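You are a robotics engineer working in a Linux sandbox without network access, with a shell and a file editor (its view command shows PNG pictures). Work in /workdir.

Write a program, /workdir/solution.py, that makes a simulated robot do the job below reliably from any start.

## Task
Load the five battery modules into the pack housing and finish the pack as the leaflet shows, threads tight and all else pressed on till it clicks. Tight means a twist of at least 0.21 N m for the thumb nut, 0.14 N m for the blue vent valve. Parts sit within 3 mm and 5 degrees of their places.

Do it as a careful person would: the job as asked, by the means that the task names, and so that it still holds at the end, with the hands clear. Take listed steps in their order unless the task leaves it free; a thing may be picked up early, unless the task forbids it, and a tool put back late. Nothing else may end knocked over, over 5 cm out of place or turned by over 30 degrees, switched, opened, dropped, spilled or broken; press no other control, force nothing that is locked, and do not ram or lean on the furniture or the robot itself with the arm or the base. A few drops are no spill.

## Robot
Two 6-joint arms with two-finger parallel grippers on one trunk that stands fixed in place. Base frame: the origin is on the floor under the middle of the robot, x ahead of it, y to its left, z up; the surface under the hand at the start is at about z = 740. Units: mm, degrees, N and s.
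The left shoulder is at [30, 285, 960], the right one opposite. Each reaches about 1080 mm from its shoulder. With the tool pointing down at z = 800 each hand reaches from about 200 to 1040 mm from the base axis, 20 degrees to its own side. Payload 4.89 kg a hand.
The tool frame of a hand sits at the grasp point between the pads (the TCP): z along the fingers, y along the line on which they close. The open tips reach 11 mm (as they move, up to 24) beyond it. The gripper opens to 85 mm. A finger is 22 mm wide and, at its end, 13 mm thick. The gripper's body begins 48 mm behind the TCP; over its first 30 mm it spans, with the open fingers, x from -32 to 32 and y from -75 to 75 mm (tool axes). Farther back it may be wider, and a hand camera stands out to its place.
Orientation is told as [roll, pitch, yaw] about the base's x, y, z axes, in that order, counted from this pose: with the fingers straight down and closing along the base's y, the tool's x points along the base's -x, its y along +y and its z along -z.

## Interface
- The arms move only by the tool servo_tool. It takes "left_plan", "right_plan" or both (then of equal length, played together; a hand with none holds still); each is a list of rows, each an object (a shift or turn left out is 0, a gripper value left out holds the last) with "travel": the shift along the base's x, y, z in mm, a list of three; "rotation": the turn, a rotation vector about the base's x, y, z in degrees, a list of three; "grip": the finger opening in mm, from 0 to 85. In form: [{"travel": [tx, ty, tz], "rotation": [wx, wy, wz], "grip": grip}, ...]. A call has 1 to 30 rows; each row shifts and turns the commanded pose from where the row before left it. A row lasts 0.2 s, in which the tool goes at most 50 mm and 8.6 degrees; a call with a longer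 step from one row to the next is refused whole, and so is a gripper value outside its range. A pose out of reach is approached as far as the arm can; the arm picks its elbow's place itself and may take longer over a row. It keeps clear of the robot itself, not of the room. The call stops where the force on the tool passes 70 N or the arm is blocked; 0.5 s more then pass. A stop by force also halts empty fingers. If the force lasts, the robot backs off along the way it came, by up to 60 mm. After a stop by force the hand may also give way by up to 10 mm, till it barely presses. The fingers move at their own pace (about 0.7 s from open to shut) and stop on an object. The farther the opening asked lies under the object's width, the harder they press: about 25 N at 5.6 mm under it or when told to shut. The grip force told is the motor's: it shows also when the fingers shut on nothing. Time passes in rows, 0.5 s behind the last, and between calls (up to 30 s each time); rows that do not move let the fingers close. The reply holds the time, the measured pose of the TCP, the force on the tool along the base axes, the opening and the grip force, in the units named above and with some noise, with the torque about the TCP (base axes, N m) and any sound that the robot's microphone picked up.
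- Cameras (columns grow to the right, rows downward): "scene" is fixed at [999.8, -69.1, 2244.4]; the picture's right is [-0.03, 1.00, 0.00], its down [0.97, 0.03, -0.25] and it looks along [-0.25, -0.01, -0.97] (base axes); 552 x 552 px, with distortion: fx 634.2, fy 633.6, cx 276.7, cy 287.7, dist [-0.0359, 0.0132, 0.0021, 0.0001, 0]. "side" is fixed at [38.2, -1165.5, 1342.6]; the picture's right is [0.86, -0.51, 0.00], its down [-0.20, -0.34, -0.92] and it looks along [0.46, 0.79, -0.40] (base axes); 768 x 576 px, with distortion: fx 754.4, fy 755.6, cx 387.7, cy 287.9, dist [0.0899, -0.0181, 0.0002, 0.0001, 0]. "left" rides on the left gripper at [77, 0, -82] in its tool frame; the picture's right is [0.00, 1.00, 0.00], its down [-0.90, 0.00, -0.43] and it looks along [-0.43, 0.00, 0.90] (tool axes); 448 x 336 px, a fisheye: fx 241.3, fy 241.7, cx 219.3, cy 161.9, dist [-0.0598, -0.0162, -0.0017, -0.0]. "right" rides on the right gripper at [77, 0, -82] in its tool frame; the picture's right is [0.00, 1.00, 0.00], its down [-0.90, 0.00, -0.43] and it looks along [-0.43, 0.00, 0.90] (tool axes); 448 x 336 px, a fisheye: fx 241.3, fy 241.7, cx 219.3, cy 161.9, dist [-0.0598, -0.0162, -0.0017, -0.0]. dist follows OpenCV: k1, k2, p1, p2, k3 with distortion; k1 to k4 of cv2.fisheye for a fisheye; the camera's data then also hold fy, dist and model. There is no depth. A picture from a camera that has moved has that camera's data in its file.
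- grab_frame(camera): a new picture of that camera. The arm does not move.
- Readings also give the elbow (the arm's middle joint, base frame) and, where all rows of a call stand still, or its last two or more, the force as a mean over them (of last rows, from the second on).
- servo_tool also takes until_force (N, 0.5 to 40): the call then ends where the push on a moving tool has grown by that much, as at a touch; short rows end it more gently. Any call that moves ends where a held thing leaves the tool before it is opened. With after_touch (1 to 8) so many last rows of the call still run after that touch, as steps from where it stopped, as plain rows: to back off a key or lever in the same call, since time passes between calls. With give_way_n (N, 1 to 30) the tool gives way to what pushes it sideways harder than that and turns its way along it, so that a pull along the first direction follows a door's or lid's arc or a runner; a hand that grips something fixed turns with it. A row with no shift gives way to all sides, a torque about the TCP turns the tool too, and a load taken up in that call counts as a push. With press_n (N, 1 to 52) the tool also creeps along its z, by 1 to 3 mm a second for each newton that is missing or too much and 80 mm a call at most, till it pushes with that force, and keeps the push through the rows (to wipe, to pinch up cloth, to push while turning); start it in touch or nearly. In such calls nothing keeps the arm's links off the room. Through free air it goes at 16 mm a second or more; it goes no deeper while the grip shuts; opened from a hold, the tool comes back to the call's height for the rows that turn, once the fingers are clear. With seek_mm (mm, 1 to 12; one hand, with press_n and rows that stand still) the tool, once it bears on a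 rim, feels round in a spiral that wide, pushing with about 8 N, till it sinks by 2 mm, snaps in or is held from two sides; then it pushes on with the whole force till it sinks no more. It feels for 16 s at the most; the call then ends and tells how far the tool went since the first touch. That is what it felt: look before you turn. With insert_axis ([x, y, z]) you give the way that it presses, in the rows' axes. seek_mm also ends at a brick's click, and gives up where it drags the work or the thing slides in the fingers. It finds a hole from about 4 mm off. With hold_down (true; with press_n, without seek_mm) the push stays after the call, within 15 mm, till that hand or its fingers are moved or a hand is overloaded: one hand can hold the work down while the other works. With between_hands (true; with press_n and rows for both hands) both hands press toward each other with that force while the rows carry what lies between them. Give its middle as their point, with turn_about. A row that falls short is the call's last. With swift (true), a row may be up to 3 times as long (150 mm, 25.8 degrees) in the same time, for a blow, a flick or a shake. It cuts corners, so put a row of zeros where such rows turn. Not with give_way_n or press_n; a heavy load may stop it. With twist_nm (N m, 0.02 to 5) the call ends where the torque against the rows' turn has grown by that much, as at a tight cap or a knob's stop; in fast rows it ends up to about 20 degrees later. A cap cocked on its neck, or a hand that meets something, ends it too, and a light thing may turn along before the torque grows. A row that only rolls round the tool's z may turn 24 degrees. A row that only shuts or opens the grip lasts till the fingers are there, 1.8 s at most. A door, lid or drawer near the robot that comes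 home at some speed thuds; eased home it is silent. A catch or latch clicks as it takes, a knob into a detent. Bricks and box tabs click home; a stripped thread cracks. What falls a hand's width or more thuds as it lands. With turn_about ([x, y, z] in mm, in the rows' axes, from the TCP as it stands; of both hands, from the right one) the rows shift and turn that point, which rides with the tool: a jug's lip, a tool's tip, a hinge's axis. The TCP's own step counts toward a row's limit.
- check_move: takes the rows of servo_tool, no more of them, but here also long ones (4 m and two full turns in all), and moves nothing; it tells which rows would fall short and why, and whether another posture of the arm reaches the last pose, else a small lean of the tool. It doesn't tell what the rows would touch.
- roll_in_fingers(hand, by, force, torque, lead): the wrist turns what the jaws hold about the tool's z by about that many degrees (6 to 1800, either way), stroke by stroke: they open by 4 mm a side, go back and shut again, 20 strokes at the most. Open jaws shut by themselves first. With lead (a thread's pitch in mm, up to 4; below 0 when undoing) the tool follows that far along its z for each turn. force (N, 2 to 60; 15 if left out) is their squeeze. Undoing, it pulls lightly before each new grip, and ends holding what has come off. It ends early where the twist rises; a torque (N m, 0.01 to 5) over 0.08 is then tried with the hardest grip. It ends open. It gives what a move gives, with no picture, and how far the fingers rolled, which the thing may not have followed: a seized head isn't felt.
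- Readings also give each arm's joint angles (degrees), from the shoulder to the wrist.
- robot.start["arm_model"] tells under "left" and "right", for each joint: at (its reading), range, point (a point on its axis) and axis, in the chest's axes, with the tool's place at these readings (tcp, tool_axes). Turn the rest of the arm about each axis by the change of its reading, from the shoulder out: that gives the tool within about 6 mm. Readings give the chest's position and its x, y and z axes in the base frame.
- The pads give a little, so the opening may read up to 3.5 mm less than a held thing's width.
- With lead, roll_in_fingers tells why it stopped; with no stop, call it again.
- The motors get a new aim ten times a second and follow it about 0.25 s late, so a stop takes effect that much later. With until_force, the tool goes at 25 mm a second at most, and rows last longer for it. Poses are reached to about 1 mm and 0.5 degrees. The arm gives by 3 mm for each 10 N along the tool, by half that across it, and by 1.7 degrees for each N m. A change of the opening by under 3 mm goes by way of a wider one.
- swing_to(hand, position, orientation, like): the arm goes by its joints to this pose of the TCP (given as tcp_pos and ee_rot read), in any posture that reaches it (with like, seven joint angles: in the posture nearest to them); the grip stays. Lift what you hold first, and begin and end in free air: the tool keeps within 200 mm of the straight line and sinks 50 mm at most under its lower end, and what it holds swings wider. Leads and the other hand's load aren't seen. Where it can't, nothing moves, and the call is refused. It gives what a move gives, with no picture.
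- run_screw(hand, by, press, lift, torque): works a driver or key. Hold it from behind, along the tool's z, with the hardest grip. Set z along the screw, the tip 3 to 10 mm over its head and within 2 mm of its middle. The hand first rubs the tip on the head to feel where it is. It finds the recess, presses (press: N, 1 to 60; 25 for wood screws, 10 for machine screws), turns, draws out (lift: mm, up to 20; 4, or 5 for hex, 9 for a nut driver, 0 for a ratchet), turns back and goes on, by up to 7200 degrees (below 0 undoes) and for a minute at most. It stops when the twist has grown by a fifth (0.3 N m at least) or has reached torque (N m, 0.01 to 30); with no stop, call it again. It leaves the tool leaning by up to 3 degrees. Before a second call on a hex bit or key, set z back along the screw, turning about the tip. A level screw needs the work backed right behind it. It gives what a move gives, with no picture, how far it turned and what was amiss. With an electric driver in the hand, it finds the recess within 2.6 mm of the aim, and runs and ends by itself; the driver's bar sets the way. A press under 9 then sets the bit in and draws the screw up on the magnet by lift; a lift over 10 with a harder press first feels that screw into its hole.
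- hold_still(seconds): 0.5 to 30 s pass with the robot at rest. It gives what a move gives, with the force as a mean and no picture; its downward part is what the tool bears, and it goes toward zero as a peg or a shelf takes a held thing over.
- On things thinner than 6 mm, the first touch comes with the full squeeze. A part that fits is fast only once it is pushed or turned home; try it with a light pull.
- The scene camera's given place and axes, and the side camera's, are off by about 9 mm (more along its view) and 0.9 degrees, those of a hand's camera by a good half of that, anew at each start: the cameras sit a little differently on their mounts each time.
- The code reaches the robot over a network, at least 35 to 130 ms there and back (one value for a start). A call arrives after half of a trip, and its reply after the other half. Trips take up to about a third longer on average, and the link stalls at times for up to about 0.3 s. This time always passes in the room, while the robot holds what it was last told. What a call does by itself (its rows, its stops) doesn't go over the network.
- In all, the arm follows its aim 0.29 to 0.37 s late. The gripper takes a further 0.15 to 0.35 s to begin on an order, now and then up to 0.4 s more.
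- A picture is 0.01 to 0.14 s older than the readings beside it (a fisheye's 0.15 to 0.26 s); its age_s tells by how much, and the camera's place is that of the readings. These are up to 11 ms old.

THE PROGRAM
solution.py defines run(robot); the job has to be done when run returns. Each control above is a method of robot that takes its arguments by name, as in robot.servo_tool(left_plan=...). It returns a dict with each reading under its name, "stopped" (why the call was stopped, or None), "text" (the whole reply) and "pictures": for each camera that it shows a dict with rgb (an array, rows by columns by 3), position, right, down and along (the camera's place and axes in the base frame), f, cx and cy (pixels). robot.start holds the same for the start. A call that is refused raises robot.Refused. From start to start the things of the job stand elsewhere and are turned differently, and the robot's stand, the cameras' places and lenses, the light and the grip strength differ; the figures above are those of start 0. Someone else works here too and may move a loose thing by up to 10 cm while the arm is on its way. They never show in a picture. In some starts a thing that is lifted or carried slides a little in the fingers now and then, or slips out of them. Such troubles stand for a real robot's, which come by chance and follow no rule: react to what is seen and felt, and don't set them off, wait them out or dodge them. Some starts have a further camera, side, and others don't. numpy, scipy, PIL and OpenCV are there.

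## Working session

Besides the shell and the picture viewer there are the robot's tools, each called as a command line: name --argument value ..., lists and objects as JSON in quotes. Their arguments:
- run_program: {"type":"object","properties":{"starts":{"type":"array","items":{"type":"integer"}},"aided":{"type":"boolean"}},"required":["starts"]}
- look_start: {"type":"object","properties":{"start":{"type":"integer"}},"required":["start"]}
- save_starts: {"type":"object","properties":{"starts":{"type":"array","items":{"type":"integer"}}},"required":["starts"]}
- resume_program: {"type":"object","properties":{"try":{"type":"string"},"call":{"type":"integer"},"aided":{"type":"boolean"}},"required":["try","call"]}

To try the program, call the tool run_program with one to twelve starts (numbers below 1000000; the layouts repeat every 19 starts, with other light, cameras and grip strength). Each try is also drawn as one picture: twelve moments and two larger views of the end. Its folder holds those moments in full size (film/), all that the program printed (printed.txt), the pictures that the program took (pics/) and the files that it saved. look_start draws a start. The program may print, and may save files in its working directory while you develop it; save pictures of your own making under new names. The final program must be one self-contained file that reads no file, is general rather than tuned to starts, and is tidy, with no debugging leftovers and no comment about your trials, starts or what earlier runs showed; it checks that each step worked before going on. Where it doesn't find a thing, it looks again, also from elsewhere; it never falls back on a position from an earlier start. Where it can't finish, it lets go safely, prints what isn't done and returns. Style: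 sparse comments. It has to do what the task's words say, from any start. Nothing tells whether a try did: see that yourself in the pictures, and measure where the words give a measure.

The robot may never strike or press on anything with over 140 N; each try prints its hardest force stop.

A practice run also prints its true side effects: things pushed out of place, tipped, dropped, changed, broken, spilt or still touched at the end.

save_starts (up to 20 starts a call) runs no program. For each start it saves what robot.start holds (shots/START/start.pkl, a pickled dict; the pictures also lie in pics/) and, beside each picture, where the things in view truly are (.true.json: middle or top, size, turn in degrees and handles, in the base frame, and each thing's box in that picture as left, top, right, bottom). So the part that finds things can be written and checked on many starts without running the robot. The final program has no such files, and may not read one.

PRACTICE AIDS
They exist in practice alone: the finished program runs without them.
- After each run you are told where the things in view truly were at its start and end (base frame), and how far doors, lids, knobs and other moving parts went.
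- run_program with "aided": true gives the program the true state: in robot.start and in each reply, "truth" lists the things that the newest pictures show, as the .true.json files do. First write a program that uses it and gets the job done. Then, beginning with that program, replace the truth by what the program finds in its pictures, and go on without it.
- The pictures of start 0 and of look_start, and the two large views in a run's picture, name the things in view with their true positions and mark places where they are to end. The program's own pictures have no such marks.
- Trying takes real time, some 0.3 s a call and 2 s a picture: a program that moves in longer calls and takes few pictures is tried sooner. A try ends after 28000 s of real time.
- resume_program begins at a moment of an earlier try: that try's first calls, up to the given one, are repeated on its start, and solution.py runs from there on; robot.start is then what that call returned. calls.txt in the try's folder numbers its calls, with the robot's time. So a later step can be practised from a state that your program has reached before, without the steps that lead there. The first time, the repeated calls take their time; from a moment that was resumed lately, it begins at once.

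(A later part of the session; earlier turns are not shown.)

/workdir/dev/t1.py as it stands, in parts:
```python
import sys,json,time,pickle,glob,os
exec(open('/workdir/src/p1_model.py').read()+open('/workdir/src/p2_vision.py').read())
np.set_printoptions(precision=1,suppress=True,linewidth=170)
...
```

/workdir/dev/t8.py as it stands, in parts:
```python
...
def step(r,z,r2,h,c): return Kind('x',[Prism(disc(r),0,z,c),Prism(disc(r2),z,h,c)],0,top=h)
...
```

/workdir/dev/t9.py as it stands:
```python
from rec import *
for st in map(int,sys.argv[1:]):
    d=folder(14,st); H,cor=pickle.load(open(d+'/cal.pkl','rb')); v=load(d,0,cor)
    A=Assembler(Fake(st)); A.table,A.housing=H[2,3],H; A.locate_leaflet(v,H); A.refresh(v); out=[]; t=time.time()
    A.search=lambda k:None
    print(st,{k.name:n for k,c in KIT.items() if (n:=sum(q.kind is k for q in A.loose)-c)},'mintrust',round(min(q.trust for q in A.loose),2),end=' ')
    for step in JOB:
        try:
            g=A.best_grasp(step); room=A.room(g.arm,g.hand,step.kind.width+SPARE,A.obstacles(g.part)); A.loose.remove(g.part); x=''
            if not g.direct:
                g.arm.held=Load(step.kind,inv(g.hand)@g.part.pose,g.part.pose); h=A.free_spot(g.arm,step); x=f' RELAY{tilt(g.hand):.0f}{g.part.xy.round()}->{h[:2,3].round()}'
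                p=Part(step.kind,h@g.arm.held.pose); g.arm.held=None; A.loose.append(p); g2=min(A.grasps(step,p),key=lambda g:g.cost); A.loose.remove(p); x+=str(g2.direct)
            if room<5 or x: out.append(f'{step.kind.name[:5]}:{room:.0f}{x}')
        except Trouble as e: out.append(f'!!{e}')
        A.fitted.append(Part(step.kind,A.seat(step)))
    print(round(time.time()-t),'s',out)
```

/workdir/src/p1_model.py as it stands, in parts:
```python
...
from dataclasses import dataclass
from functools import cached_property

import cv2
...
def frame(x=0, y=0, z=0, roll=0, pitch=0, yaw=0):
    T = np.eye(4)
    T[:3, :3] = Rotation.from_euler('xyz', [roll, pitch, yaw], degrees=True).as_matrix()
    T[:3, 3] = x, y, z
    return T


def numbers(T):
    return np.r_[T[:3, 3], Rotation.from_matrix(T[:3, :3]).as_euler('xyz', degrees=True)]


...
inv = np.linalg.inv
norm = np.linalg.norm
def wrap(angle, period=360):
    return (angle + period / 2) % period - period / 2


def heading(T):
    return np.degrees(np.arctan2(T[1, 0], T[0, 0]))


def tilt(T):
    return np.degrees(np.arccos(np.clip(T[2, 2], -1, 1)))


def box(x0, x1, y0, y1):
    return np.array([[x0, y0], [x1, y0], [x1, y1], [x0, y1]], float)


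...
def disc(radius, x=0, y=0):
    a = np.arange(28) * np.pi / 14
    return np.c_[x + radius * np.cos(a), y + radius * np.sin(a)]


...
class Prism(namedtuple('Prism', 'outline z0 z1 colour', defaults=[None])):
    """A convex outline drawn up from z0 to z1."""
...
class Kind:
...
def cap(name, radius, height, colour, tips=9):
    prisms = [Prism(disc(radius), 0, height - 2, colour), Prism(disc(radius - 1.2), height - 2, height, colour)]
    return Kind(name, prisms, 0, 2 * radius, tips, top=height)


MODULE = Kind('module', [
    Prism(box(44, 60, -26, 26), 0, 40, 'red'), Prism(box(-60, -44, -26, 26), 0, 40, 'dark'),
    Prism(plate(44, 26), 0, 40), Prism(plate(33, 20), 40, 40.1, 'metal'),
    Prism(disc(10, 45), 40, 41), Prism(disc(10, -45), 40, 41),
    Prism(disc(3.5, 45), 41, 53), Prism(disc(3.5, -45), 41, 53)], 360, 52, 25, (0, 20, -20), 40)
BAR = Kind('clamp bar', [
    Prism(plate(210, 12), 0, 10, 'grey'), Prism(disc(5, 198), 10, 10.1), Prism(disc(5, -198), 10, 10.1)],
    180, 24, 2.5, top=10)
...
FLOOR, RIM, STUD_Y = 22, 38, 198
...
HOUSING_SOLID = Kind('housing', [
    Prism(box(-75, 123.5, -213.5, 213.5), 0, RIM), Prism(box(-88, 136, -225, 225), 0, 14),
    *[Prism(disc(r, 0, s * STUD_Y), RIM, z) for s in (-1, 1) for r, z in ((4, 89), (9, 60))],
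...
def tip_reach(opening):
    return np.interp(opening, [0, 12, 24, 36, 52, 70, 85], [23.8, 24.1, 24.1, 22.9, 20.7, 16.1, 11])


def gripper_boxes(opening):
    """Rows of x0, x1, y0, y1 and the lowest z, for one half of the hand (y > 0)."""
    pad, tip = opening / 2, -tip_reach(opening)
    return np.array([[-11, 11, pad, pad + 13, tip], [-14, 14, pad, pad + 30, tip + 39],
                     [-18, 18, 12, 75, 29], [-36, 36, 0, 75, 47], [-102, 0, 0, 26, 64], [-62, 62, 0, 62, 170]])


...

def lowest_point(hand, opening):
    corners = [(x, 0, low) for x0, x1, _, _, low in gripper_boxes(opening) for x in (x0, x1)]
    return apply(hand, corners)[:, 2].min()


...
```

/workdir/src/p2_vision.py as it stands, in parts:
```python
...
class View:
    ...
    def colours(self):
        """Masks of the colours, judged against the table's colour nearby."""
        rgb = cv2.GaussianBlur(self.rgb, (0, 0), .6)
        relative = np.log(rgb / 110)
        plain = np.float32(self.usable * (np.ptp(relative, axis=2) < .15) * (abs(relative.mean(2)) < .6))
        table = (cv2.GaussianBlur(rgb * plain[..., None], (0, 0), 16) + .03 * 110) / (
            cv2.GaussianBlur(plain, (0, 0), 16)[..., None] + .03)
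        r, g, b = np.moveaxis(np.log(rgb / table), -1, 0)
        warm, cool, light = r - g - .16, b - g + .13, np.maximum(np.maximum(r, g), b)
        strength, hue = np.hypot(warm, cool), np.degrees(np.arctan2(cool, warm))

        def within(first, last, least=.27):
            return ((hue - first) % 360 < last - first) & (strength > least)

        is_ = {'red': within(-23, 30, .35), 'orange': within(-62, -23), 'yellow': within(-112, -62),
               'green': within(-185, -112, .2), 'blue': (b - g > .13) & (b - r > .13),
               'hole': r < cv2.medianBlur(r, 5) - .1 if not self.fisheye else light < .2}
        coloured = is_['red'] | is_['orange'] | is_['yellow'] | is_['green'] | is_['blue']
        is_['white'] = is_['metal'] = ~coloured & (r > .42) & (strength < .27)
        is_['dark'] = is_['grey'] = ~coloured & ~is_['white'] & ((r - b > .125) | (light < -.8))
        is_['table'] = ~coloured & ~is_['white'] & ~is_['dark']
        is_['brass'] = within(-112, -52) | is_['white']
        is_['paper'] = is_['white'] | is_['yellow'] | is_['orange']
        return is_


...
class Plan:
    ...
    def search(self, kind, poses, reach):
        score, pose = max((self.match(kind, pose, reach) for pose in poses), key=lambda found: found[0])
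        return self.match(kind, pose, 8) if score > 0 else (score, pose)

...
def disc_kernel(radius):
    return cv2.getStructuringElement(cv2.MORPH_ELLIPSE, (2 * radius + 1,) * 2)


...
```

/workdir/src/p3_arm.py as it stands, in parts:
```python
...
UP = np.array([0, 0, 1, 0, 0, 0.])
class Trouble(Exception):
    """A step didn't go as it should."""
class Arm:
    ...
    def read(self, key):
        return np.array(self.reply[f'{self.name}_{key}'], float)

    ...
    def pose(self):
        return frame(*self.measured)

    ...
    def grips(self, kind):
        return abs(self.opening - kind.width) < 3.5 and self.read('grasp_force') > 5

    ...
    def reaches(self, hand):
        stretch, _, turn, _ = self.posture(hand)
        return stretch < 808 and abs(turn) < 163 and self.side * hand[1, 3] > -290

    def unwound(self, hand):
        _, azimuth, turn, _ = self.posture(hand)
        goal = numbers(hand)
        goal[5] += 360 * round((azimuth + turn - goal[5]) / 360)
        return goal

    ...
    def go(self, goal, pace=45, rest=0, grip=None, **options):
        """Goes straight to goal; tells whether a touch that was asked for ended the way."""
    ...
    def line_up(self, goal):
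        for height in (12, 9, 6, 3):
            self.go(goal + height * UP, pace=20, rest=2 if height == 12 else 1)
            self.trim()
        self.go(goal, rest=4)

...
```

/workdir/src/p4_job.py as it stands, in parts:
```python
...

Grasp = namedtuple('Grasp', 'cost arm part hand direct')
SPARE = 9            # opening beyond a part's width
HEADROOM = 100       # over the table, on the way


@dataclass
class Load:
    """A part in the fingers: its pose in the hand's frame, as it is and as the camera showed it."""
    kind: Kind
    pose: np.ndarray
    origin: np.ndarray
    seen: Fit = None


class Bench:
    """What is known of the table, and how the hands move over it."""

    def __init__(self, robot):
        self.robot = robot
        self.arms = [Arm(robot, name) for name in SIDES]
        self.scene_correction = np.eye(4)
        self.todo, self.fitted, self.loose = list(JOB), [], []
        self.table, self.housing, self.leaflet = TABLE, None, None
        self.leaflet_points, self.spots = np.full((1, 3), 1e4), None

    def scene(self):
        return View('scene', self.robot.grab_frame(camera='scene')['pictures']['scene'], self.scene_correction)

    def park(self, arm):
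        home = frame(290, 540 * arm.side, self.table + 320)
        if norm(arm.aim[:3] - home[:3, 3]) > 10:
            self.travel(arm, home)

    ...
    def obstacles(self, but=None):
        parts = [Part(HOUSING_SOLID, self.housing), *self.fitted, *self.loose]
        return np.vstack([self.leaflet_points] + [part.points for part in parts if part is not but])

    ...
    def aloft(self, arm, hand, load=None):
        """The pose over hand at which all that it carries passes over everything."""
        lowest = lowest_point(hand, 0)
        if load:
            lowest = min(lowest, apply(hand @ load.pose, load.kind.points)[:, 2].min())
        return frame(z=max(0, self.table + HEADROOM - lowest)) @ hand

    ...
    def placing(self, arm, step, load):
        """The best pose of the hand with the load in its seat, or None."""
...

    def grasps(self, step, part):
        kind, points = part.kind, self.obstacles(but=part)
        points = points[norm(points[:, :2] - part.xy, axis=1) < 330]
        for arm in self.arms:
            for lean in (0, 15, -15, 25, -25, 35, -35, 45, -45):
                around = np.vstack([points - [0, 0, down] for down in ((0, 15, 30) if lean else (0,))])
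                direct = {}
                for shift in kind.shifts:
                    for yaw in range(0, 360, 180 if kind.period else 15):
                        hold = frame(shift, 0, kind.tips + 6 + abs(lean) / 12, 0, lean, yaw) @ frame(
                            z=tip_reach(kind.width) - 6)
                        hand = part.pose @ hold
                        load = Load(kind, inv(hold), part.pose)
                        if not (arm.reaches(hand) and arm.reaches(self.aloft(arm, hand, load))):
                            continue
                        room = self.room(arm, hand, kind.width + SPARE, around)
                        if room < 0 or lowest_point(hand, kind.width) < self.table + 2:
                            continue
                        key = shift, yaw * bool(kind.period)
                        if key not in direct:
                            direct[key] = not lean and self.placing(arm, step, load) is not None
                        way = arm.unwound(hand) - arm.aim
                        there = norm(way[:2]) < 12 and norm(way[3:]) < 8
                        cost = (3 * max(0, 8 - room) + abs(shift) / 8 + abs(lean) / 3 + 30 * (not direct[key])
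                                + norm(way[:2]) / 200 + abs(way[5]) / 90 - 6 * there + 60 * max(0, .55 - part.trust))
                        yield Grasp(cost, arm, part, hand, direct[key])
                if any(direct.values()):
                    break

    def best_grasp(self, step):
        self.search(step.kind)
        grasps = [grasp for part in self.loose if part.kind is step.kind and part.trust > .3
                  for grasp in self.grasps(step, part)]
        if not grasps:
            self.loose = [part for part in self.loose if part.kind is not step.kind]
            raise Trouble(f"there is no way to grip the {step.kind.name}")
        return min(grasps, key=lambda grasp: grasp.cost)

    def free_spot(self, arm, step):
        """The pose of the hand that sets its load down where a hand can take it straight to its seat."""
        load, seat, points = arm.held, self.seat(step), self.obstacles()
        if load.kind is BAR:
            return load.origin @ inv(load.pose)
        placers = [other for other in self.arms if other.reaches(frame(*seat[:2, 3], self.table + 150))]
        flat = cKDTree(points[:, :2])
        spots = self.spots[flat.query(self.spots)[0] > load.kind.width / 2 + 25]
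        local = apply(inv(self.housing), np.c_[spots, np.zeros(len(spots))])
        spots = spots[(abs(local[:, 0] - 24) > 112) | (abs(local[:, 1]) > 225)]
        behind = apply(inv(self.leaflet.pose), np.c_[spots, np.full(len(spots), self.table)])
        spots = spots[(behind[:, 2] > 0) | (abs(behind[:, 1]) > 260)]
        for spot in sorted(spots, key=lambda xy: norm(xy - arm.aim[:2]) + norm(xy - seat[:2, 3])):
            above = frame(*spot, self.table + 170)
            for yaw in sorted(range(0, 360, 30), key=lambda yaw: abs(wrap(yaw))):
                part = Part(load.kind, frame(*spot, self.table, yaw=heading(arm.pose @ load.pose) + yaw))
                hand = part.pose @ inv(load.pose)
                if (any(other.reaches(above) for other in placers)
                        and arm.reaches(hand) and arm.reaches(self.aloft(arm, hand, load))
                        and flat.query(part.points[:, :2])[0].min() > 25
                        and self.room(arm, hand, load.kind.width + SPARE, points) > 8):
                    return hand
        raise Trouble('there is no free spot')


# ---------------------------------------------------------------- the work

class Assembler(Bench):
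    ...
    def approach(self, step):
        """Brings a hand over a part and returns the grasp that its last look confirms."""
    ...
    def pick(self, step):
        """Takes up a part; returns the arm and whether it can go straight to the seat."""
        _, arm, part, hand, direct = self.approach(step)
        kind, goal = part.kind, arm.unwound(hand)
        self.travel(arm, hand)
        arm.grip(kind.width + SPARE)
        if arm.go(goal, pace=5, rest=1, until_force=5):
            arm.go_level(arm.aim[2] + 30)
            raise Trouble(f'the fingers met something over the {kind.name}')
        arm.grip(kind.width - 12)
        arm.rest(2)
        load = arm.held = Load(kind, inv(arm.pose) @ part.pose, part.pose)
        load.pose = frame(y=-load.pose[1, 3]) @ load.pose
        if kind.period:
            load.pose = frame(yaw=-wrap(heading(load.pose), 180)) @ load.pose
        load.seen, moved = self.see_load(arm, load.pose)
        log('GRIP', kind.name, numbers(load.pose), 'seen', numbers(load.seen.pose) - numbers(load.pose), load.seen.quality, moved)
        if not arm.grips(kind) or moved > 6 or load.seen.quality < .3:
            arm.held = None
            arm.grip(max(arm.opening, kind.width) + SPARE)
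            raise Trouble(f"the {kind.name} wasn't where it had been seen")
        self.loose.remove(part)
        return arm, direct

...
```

View /workdir/pics/a.png

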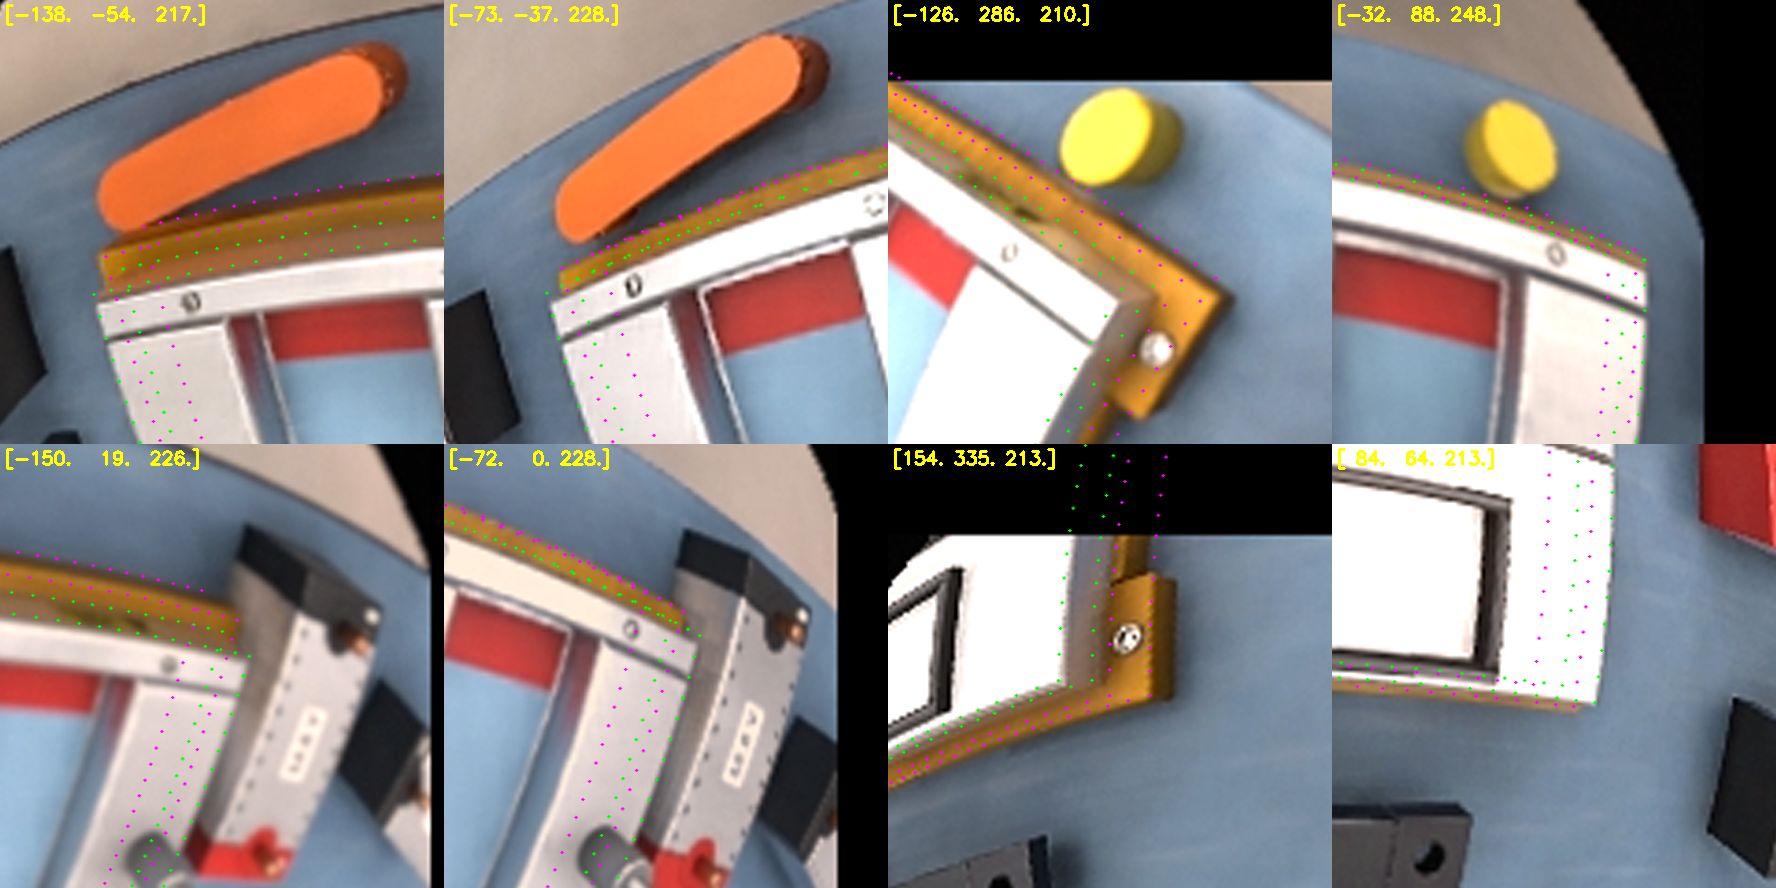

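```bash
cd /workdir; python - <<'EOF'
s=open('src/p1_model.py').read()
s=s.replace("Prism(box(-75, 123.5, -213.5, 213.5), 0, RIM), Prism(box(-88, 136, -225, 225), 0, 14),","Prism(box(-74, 123.5, -213.5, 213.5), 0, RIM), Prism(box(-81.5, 133, -224, 224), 0, 13),")
s=s.replace('''    prisms = [Prism(disc(radius), 0, height - 2, colour), Prism(disc(radius - 1.2), height - 2, height, colour)]
    return Kind(name, prisms, 0, 2 * radius, tips, top=height)
''','''    return Kind(name, [Prism(disc(radius), 0, height - 2, colour), Prism(disc(radius - 1.2), height - 2, height, colour),
                       Prism(disc(5), height, height + .1, 'solid' if colour == 'yellow' else None)],
                0, 2 * radius, tips, top=height)
''')
s=s.replace("(0, 20, -20), 40)","(0, 20, -20, 36, -36), 40)")
s=s.replace('''def lowest_point(hand, opening):
    corners = [(x, 0, low) for x0, x1, _, _, low in gripper_boxes(opening) for x in (x0, x1)]
''','''def lowest_point(hand, opening):
    corners = [(x, y, low) for x0, x1, _, y1, low in gripper_boxes(opening) for x in (x0, x1) for y in (-y1, y1)]
''')
open('src/p1_model.py','w').write(s)
s=open('src/p2_vision.py').read()
s=s.replace(""",
               'hole': r < cv2.medianBlur(r, 5) - .1 if not self.fisheye else light < .2}""","}")
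s=s.replace("""        return is_
""","""        is_['hole'] = cv2.morphologyEx(r.copy(), cv2.MORPH_BLACKHAT, disc_kernel(11 if self.fisheye else 3)) > .15
        is_['solid'] = ~is_['hole']
        return is_
""")
open('src/p2_vision.py','w').write(s)

s=open('src/p4_job.py').read()
a=s.index("    def grasps(self, step, part):"); b=s.index("    def free_spot(")
s=s[:a]+'''    def best_grasp(self, step):
        """The cheapest grasp on any part of the step's kind."""
        self.search(step.kind)
        kind, best, direct = step.kind, None, {}
        parts = [part for part in self.loose if part.kind is kind and part.trust > .3]
        around = {}
        for part in parts:
            points = self.obstacles(but=part)
            around[part] = points[norm(points[:, :2] - part.xy, axis=1) < 330]
        for effort, plain, hold in holds(kind):
            if best and effort > best.cost:
                break
            for arm, part in product(self.arms, parts):
                hand, load = part.pose @ hold, Load(kind, centred(kind, inv(hold)), part.pose)
                if not (arm.reaches(hand) and arm.reaches(self.aloft(arm, hand, load))):
                    continue
                sweep = np.vstack([around[part] - [0, 0, down] for down in ((0, 15, 30) if tilt(hold) > 1 else (0,))])
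                room = self.room(arm, hand, kind.width + SPARE, sweep)
                if room < .7:
                    continue
                key = arm, *load.pose[:3, 3].round(), round(heading(hold)) * bool(kind.period)
                if plain and key not in direct:
                    direct[key] = self.placing(arm, step, load) is not None
                way = arm.unwound(hand) - arm.aim
                there = norm(way[:2]) < 12 and norm(way[3:]) < 8
                cost = (effort + 60 / (1 + min(room, 12)) + RELAY * (plain and not direct[key]) + 6 * (not there)
                        + norm(way[:2]) / 200 + abs(way[5]) / 90 + 60 * max(0, .55 - part.trust))
                if not best or cost < best.cost:
                    best = Grasp(cost, arm, part, hand, room, plain and direct[key])
        if not best:
            self.loose = [part for part in self.loose if part.kind is not kind]
            raise Trouble(f'there is no way to grip the {kind.name}')
        return best

'''+s[b:]
s=s.replace("'cost arm part hand direct'","'cost arm part hand room direct'")
s=s.replace('''HEADROOM = 100       # over the table, on the way
''','''HEADROOM = 100       # over the table, on the way
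RELAY = 30           # cost of setting a part down to grip it anew


@cache
def holds(kind):
    """Ways to hold a part, least effort first: whether it can be fitted so, and the hand's pose in its frame."""
    found = []
    for shift, side, high, pitch, roll, yaw in product(
            kind.shifts, (0, 1.5, -1.5, 3, -3), (False, True), (0, 15, -15, 25, -25, 35, -35, 45, -45),
            (0, 8, -8, 16, -16) if kind.period else (0,), range(0, 360, 180 if kind.period else 15)):
        plain = not (high or pitch or roll or kind is MODULE and abs(shift) > 25)
        if (side or high) and (pitch or roll) or kind is BAR and not plain:
            continue
        hold = frame(shift, side * bool(kind.period), kind.top + 1 if high else kind.tips + 6, roll, pitch, yaw)
        hold = hold @ frame(0, side * (not kind.period), tip_reach(kind.width) - 6)
        hold = frame(z=max(0, 2 - lowest_point(hold, kind.width + SPARE))) @ hold
        effort = (abs(shift) / 8 * (1 + 3 * (kind is MODULE and not plain)) + side ** 2 + 8 * high + abs(pitch) / 3
                  + abs(roll) * 1.2 + RELAY * (not plain))
        found.append((effort, plain, hold))
    return sorted(found, key=lambda hold: hold[0])


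def centred(kind, pose):
    """A part's pose in the hand's frame once the pads have shut on it."""
    x, _, z, roll, pitch, yaw = numbers(pose)
    axis = pose[:3, 2]
    lean = frame(x, 0, z, pitch=np.degrees(np.arctan2(axis[0], axis[2])))
    return lean @ frame(yaw=180 * round(yaw / 180) if kind.period else yaw)
''')
s=s.replace('''        _, arm, part, hand, direct = self.approach(step)
''','''        _, arm, part, hand, room, direct = self.approach(step)
''')
s=s.replace('''        if arm.go(goal, pace=5, rest=1, until_force=5):''','''        if room < 5:
            arm.line_up(goal + 55 * UP)
        if arm.go(goal, pace=5, rest=1, until_force=5):''')
s=s.replace('''Load(kind, inv(arm.pose) @ part.pose, part.pose)
        load.pose = frame(y=-load.pose[1, 3]) @ load.pose
        if kind.period:
            load.pose = frame(yaw=-wrap(heading(load.pose), 180)) @ load.pose
''','''Load(kind, centred(kind, inv(arm.pose) @ part.pose), part.pose)
''')
s=s.replace("if not arm.grips(kind) or moved > 6 or load.seen.quality < .3:","if not arm.grips(kind) or direct and (moved > 6 or load.seen.quality < .3):")
open('src/p4_job.py','w').write(s)
s=open('src/p1_model.py').read()
s=s.replace("from functools import cached_property\n","from functools import cache, cached_property\nfrom itertools import product\n")
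open('src/p1_model.py','w').write(s)
EOF
cd dev; sed -i 's/g.arm.held=Load(step.kind,inv(g.hand)@g.part.pose,g.part.pose)/g.arm.aim=g.arm.unwound(g.hand); g.arm.held=Load(step.kind,centred(step.kind,inv(g.hand)@g.part.pose),g.part.pose)/; s/g2=min(A.grasps(step,p),key=lambda g:g.cost)/L=A.loose; A.loose=[q for q in L if q.kind is not step.kind]+[p]; g2=A.best_grasp(step); A.loose=L/; s/RELAY{tilt(g.hand):.0f}/RELAY{numbers(inv(g.part.pose)@g.hand).round()}/' t9.py; sed -i 's/heading(arm.pose @ load.pose)/heading(frame(*arm.aim) @ load.pose)/' ../src/p4_job.py
(python t9.py 1 2 3 5 6 7 > /tmp/a.txt 2>&1 & python t9.py 8 9 10 11 12 17 > /tmp/b.txt 2>&1; wait); cat /tmp/a.txt /tmp/b.txt | tr -s ' '; python --version
```

```text
1 {} mintrust 0.73 14 s []
2 {} mintrust 0.55 13 s []
3 {'clamp bar': 2, 'thumb nut': -1, 'black pole cover': -1, 'coolant cap': 1} mintrust 0.31 14 s ['!!there is no way to grip the thumb nut', '!!there is no way to grip the black pole cover']
5 {} mintrust 0.56 19 s []
6 {'black pole cover': -1} mintrust 0.4 15 s ['modul:1', '!!there is no way to grip the black pole cover']
7 {'black pole cover': -1} mintrust 0.43 10 s ['!!there is no way to grip the black pole cover', 'vent :99 RELAY[ -5. 0. 29. 0. -15. 0.][ 981. -359.]->[ 865. -240.]True']
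8 {} mintrust 0.58 23 s ['thumb:13 RELAY[ 0. 0. 30. 0. 0. 0.][863. 99.]->[810. 20.]True', 'thumb:9 RELAY[ -5. -5. 29. 0. -25. 45.][1032. -265.]->[815. -65.]True', 'link:56 RELAY[-0. 3. 32. -8. 0. -0.][ 978. -520.]->[ 870. -320.]True', 'coola:57 RELAY[ 0. 0. 33. 0. 0. 0.][883. 157.]->[830. 0.]True', 'coola:47 RELAY[ 0. 0. 33. 0. 0. 0.][870. 326.]->[810. 60.]True']
9 {} mintrust 0.55 26 s ['link:2 RELAY[ 13. 5. 34. 16. 25. 180.][ 433. -203.]->[723. -10.]True']
10 {} mintrust 0.53 21 s ['coola:2']
11 {} mintrust 0.31 16 s []
12 {'black pole cover': -1} mintrust 0.58 14 s ['thumb:13 RELAY[ -4. 1. 30. 0. -15. -15.][881. -26.]->[813. 17.]True', 'link:9 RELAY[ 5. 5. 34. 16. -15. 180.][1022. -191.]->[867. -36.]True', '!!there is no way to grip the black pole cover']
17 {} mintrust 0.6 13 s []
Python 3.13.15
```

```bash
cd /workdir; ls; cat build.sh; wc -l src/*; cat src/p1_model.py
```

```text
build.sh
dev
pics
runs
shots
solution.py
src
start0
#!/bin/sh
cd /workdir; cat src/p[0-9]*.py src/dev_tail.py > solution.py; python -m pyflakes solution.py 2>/dev/null; python -c "import ast;ast.parse(open('solution.py').read())"; wc -l solution.py
   30 src/dev_tail.py
  276 src/p1_model.py
  353 src/p2_vision.py
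  146 src/p3_arm.py
  485 src/p4_job.py
 1290 total
"""Assembles the battery pack in the order of the leaflet.

Poses are 4x4 matrices or [x, y, z, roll, pitch, yaw] in mm and degrees. A hand's frame sits at
its TCP with z toward the wrist; a part's frame sits at the middle of its underside.
"""
from collections import namedtuple
from dataclasses import dataclass
from functools import cache, cached_property
from itertools import product

import cv2
import numpy as np
from scipy.optimize import least_squares
from scipy.spatial import cKDTree
from scipy.spatial.transform import Rotation

TABLE = 740.0
SIDES = {'left': 1, 'right': -1}


# ---------------------------------------------------------------- geometry

def frame(x=0, y=0, z=0, roll=0, pitch=0, yaw=0):
    T = np.eye(4)
    T[:3, :3] = Rotation.from_euler('xyz', [roll, pitch, yaw], degrees=True).as_matrix()
    T[:3, 3] = x, y, z
    return T


def numbers(T):
    return np.r_[T[:3, 3], Rotation.from_matrix(T[:3, :3]).as_euler('xyz', degrees=True)]


def apply(T, points):
    return np.asarray(points, float) @ T[:3, :3].T + T[:3, 3]


inv = np.linalg.inv
norm = np.linalg.norm


def wrap(angle, period=360):
    return (angle + period / 2) % period - period / 2


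def heading(T):
    return np.degrees(np.arctan2(T[1, 0], T[0, 0]))


def tilt(T):
    return np.degrees(np.arccos(np.clip(T[2, 2], -1, 1)))


def box(x0, x1, y0, y1):
    return np.array([[x0, y0], [x1, y0], [x1, y1], [x0, y1]], float)


def plate(half_x, half_y, x=0, y=0):
    return box(x - half_x, x + half_x, y - half_y, y + half_y)


def disc(radius, x=0, y=0):
    a = np.arange(28) * np.pi / 14
    return np.c_[x + radius * np.cos(a), y + radius * np.sin(a)]


def stadium(half_length, radius):
    a = np.linspace(-np.pi / 2, np.pi / 2, 13)
    end = np.c_[half_length + radius * np.cos(a), radius * np.sin(a)]
    return np.vstack([end, -end])


class Prism(namedtuple('Prism', 'outline z0 z1 colour', defaults=[None])):
    """A convex outline drawn up from z0 to z1."""

    @cached_property
    def points(self):
        """Points along its upper and lower rim."""
        ends = zip(self.outline, np.roll(self.outline, -1, 0))
        rim = np.vstack([np.linspace(a, b, int(norm(b - a) / 7) + 1, endpoint=False) for a, b in ends])
        return np.vstack([np.c_[rim, np.full(len(rim), z)] for z in (self.z1, self.z0)])

    def entry(self, eye, points):
        """Where the rays from eye through points enter it (1 is at the point, inf is a miss)."""
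        side = np.roll(self.outline, -1, 0) - self.outline
        normals = np.vstack([np.c_[side[:, 1], -side[:, 0], np.zeros(len(side))], [0, 0, 1], [0, 0, -1]])
        levels = np.r_[(normals[:-2, :2] * self.outline).sum(1), self.z1, -self.z0]
        slope = (points - eye) @ normals.T
        t = (levels - normals @ eye) / np.where(slope == 0, 1e-9, slope)
        first, last = np.where(slope < 0, t, -np.inf).max(1), np.where(slope >= 0, t, np.inf).min(1)
        return np.where((first < last) & (last > 0), first, np.inf)

    def silhouette(self, eye):
        """Rows of point, tangent and outward direction along its outline as seen from eye."""
        side = np.roll(self.outline, -1, 0) - self.outline
        length = norm(side, axis=1)
        along = side / length[:, None]
        out = np.c_[along[:, 1], -along[:, 0]]
        facing = ((eye[:2] - self.outline) * out).sum(1) > 0
        rows = []
        for i, corner in enumerate(self.outline):
            for z, up, seen in ((self.z1, 1, eye[2] > self.z1), (self.z0, -1, eye[2] < self.z0)):
                if facing[i] != seen:
                    rows += [[*(corner + a * side[i]), z, *along[i], 0, *out[i], up] for a in stations(length[i])]
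            if facing[i] != facing[i - 1] and self.z1 - self.z0 > 8:
                rows += [[*corner, self.z0 + a * (self.z1 - self.z0), 0, 0, 1, *(out[i] + out[i - 1]), 0]
                         for a in stations(self.z1 - self.z0)]
        return np.array(rows).reshape(-1, 9)


def stations(length):
    count = max(1, int(length / 2.6))
    at = (np.arange(count) + .5) / count
    return at[1:-1] if count > 2 else at


# ---------------------------------------------------------------- the kit

# Weights of red, green and blue that make each colour stand out from its surroundings.
CONTRAST = {
    'red': (.8, -.6, -.2), 'orange': (.6, 0, -.8), 'yellow': (.3, .4, -.9), 'brass': (.3, .4, -.9),
    'green': (-.7, .9, -.4), 'blue': (-.7, -.6, 1.1), 'dark': (-.3, -.3, -.4), 'grey': (.3, -.2, -.9),
    'hole': (-.5, -.5, 0), 'white': (.7, .2, 0), 'paper': (.7, .2, 0),
}


@dataclass(eq=False)
class Kind:
    name: str
    prisms: list
    period: float = 0        # it looks the same after this turn; 0 if it is round
    width: float = 0         # between the pads
    tips: float = 0          # height of the fingertips on it
    shifts: tuple = (0,)     # places along it where it may be gripped
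    top: float = 0           # height of the face to press on

    def edges(self, eye):
        """Rows of point, tangent, outward direction and contrast of the edges seen from eye."""
        rows = []
        for prism in self.prisms:
            if prism.colour in CONTRAST:
                edge = prism.silhouette(eye)
                for other in self.prisms:
                    if other is not prism:
                        t = other.entry(eye, edge[:, :3] + .5 * edge[:, 6:])
                        edge = edge[t == np.inf if other.colour == prism.colour else t >= 1]
                rows.append(np.c_[edge, np.tile(CONTRAST[prism.colour], (len(edge), 1))])
        return np.vstack(rows)

    @cached_property
    def points(self):
        return np.vstack([prism.points for prism in self.prisms])

    @cached_property
    def length(self):
        return np.ptp(self.points[:, 0])


def cap(name, radius, height, colour, tips=9):
    return Kind(name, [Prism(disc(radius), 0, height - 2, colour), Prism(disc(radius - 1.2), height - 2, height, colour),
                       Prism(disc(5), height, height + .1, 'solid' if colour == 'yellow' else None)],
                0, 2 * radius, tips, top=height)


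MODULE = Kind('module', [
    Prism(box(44, 60, -26, 26), 0, 40, 'red'), Prism(box(-60, -44, -26, 26), 0, 40, 'dark'),
    Prism(plate(44, 26), 0, 40), Prism(plate(33, 20), 40, 40.1, 'metal'),
    Prism(disc(10, 45), 40, 41), Prism(disc(10, -45), 40, 41),
    Prism(disc(3.5, 45), 41, 53), Prism(disc(3.5, -45), 41, 53)], 360, 52, 25, (0, 20, -20, 36, -36), 40)
BAR = Kind('clamp bar', [
    Prism(plate(210, 12), 0, 10, 'grey'), Prism(disc(5, 198), 10, 10.1), Prism(disc(5, -198), 10, 10.1)],
    180, 24, 2.5, top=10)
NUT = Kind('thumb nut', [
    Prism(disc(15), 6.7, 19, 'brass'), Prism(disc(9), 0, 6.7), Prism(disc(4), 19, 19.1, 'hole')], 0, 30, 7, top=19)
LINK = Kind('link', [
    Prism(stadium(36, 10.9), 16, 19.8, 'orange'), Prism(disc(10.8, 36), 0, 16, 'orange'),
    Prism(disc(10.8, -36), 0, 16, 'orange')], 180, 22, 8, (0, 20, -20, 34, -34), 19.8)
RED_COVER = cap('red pole cover', 11.9, 22.2, 'red')
BLACK_COVER = cap('black pole cover', 11.9, 22.2, 'dark')
COOLANT_CAP = cap('coolant cap', 12.3, 22.8, 'yellow')
VALVE = cap('vent valve', 13.9, 20, 'blue', 6)
CONTROLLER = Kind('controller', [
    Prism(plate(35.2, 16.9), 0, 32.2, 'green'), Prism(box(-10.6, 31.6, -11.2, 11.2), 32.2, 32.3, 'white'),
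    Prism(box(-31.4, -15.2, -11, 11), 32.2, 38), Prism(box(-31.4, -15.2, -11, 11), 38, 38.1, 'white')],
    360, 34, 14, (0, 12, -12), 32.3)
PLUG = Kind('service plug', [
    Prism(plate(25.8, 15.8), 15, 21, 'orange'), Prism(plate(21.3, 6.6), 21, 45.3, 'orange'),
    Prism(plate(20, 10.6), 0, 15, 'dark')], 180, 14, 25, top=45.3)
BAR_REST = 12
LEAFLET = Kind('leaflet', [Prism(box(0, 302, -211, 211), -1, 0, 'paper')], 360)
LEAFLET_SLOPE = 60

# The housing's frame sits on the table under the middle bay, x toward the ports.
BAYS = 72 * np.arange(-2, 3)
RED_END = (-1, 1, -1, 1, -1)
FLOOR, RIM, STUD_Y = 22, 38, 198


class HousingKind(Kind):
    WALLS = [Prism(box(-61, 61, y + 27, y + 45), 0, RIM - .3) for y in (-216, *BAYS)] + [
        Prism(box(61, 123, -213, 213), 0, RIM - .3), Prism(box(-75, -61, -213, 213), 0, RIM - .3)]

    def edges(self, eye):
        rows = []

        def line(a, b, count, out, contrast):
            along = np.subtract(b, a) / norm(np.subtract(b, a))
            rows.extend([*p, *along, *out, *contrast] for p in np.linspace(a, b, count))

        bright = np.full(3, 1 / 3)
        for y, red in zip(BAYS, RED_END):
            for s in (-1, 1):
                line((39.4 * s, y - 20, FLOOR), (39.4 * s, y + 20, FLOOR), 9, (-s, 0, 0),
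                     CONTRAST['red' if s == red else 'dark'])
                if (eye[1] - y) * s > 50:
                    line((-45, y + 28.3 * s, RIM), (45, y + 28.3 * s, RIM), 10, (0, -s, 0), bright)
        for s in (-1, 1):
            line((-52, 213.5 * s, RIM), (112, 213.5 * s, RIM), 25, (0, s, 0), bright)
        line((123.5, -200, RIM), (123.5, 200, RIM), 45, (1, 0, 0), bright)
        rows = np.array(rows)
        for wall in self.WALLS:
            rows = rows[wall.entry(eye, rows[:, :3]) >= 1]
        return rows


HOUSING = HousingKind('housing', [Prism(box(-75, 123.5, -213.5, 213.5), RIM - 1, RIM, 'white')] + [
    prism for y, red in zip(BAYS, RED_END) for prism in (
        Prism(plate(61, 28, 0, y), RIM, RIM + .1), Prism(plate(9, 22, 48 * red, y), FLOOR, FLOOR + .1, 'red'),
        Prism(plate(36, 20, 0, y), FLOOR, FLOOR + .1, 'table'))], 360)
HOUSING_SOLID = Kind('housing', [
    Prism(box(-74, 123.5, -213.5, 213.5), 0, RIM), Prism(box(-81.5, 133, -224, 224), 0, 13),
    *[Prism(disc(r, 0, s * STUD_Y), RIM, z) for s in (-1, 1) for r, z in ((4, 89), (9, 60))],
    *[Prism(disc(7, 99, y), RIM, 60) for y in (-182, -125, -50)]])

# A step's part ends with its underside at x, y, z in the housing's frame and first meets its seat at the
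# height entry. drag is the force that it may meet on the way in, press the push that it gets on its top.
Step = namedtuple('Step', 'kind x y z yaw entry drag press twist thread', defaults=[5.5, 22, 0, 0])
JOB = [
    *[Step(MODULE, 0, y, FLOOR, 90 - 90 * red, RIM, 1.5, 6) for y, red in zip(BAYS, RED_END)],
    Step(BAR, 0, 0, 62, 90, 89, 1.5, 6),
    *[Step(NUT, 0, y, 72, 0, 89, press=4, twist=.21, thread=7.6) for y in (-STUD_Y, STUD_Y)],
    *[Step(LINK, x, y, 62.7, 90, 75) for x, y in ((-45, -108), (45, -36), (-45, 36), (45, 108))],
    Step(RED_COVER, -45, 144, 62.5, 0, 75), Step(BLACK_COVER, 45, -144, 62.5, 0, 75),
    *[Step(COOLANT_CAP, 99, y, 42, 0, 57.5) for y in (-182, -125)],
    Step(VALVE, 99, -50, 53.7, 0, 63, press=4, twist=.14, thread=4),
    Step(CONTROLLER, 99, 135, 38, 90, 45), Step(PLUG, 99, 35, 39, 90, 52)]
THREAD_PITCH = 1.25


# ---------------------------------------------------------------- the gripper

def tip_reach(opening):
    return np.interp(opening, [0, 12, 24, 36, 52, 70, 85], [23.8, 24.1, 24.1, 22.9, 20.7, 16.1, 11])


def gripper_boxes(opening):
    """Rows of x0, x1, y0, y1 and the lowest z, for one half of the hand (y > 0)."""
    pad, tip = opening / 2, -tip_reach(opening)
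    return np.array([[-11, 11, pad, pad + 13, tip], [-14, 14, pad, pad + 30, tip + 39],
                     [-18, 18, 12, 75, 29], [-36, 36, 0, 75, 47], [-102, 0, 0, 26, 64], [-62, 62, 0, 62, 170]])


def clearance(hand, opening, points):
    """The least gap between the points and the gripper, or the space above it."""
    x, y, z = apply(inv(hand), points).T[:, :, None]
    x0, x1, y0, y1, low = gripper_boxes(opening).T
    return np.maximum.reduce([x0 - x, x - x1, y0 - abs(y), abs(y) - y1, low - z]).min(initial=99)


def lowest_point(hand, opening):
    corners = [(x, y, low) for x0, x1, _, y1, low in gripper_boxes(opening) for x in (x0, x1) for y in (-y1, y1)]
    return apply(hand, corners)[:, 2].min()


CAMERA_MOUNT = np.eye(4)
CAMERA_MOUNT[:3] = np.c_[frame(pitch=-25.54)[:3, :3] @ [[0, 1, 0], [1, 0, 0], [0, 0, -1]], [-77, 0, 82]]
```

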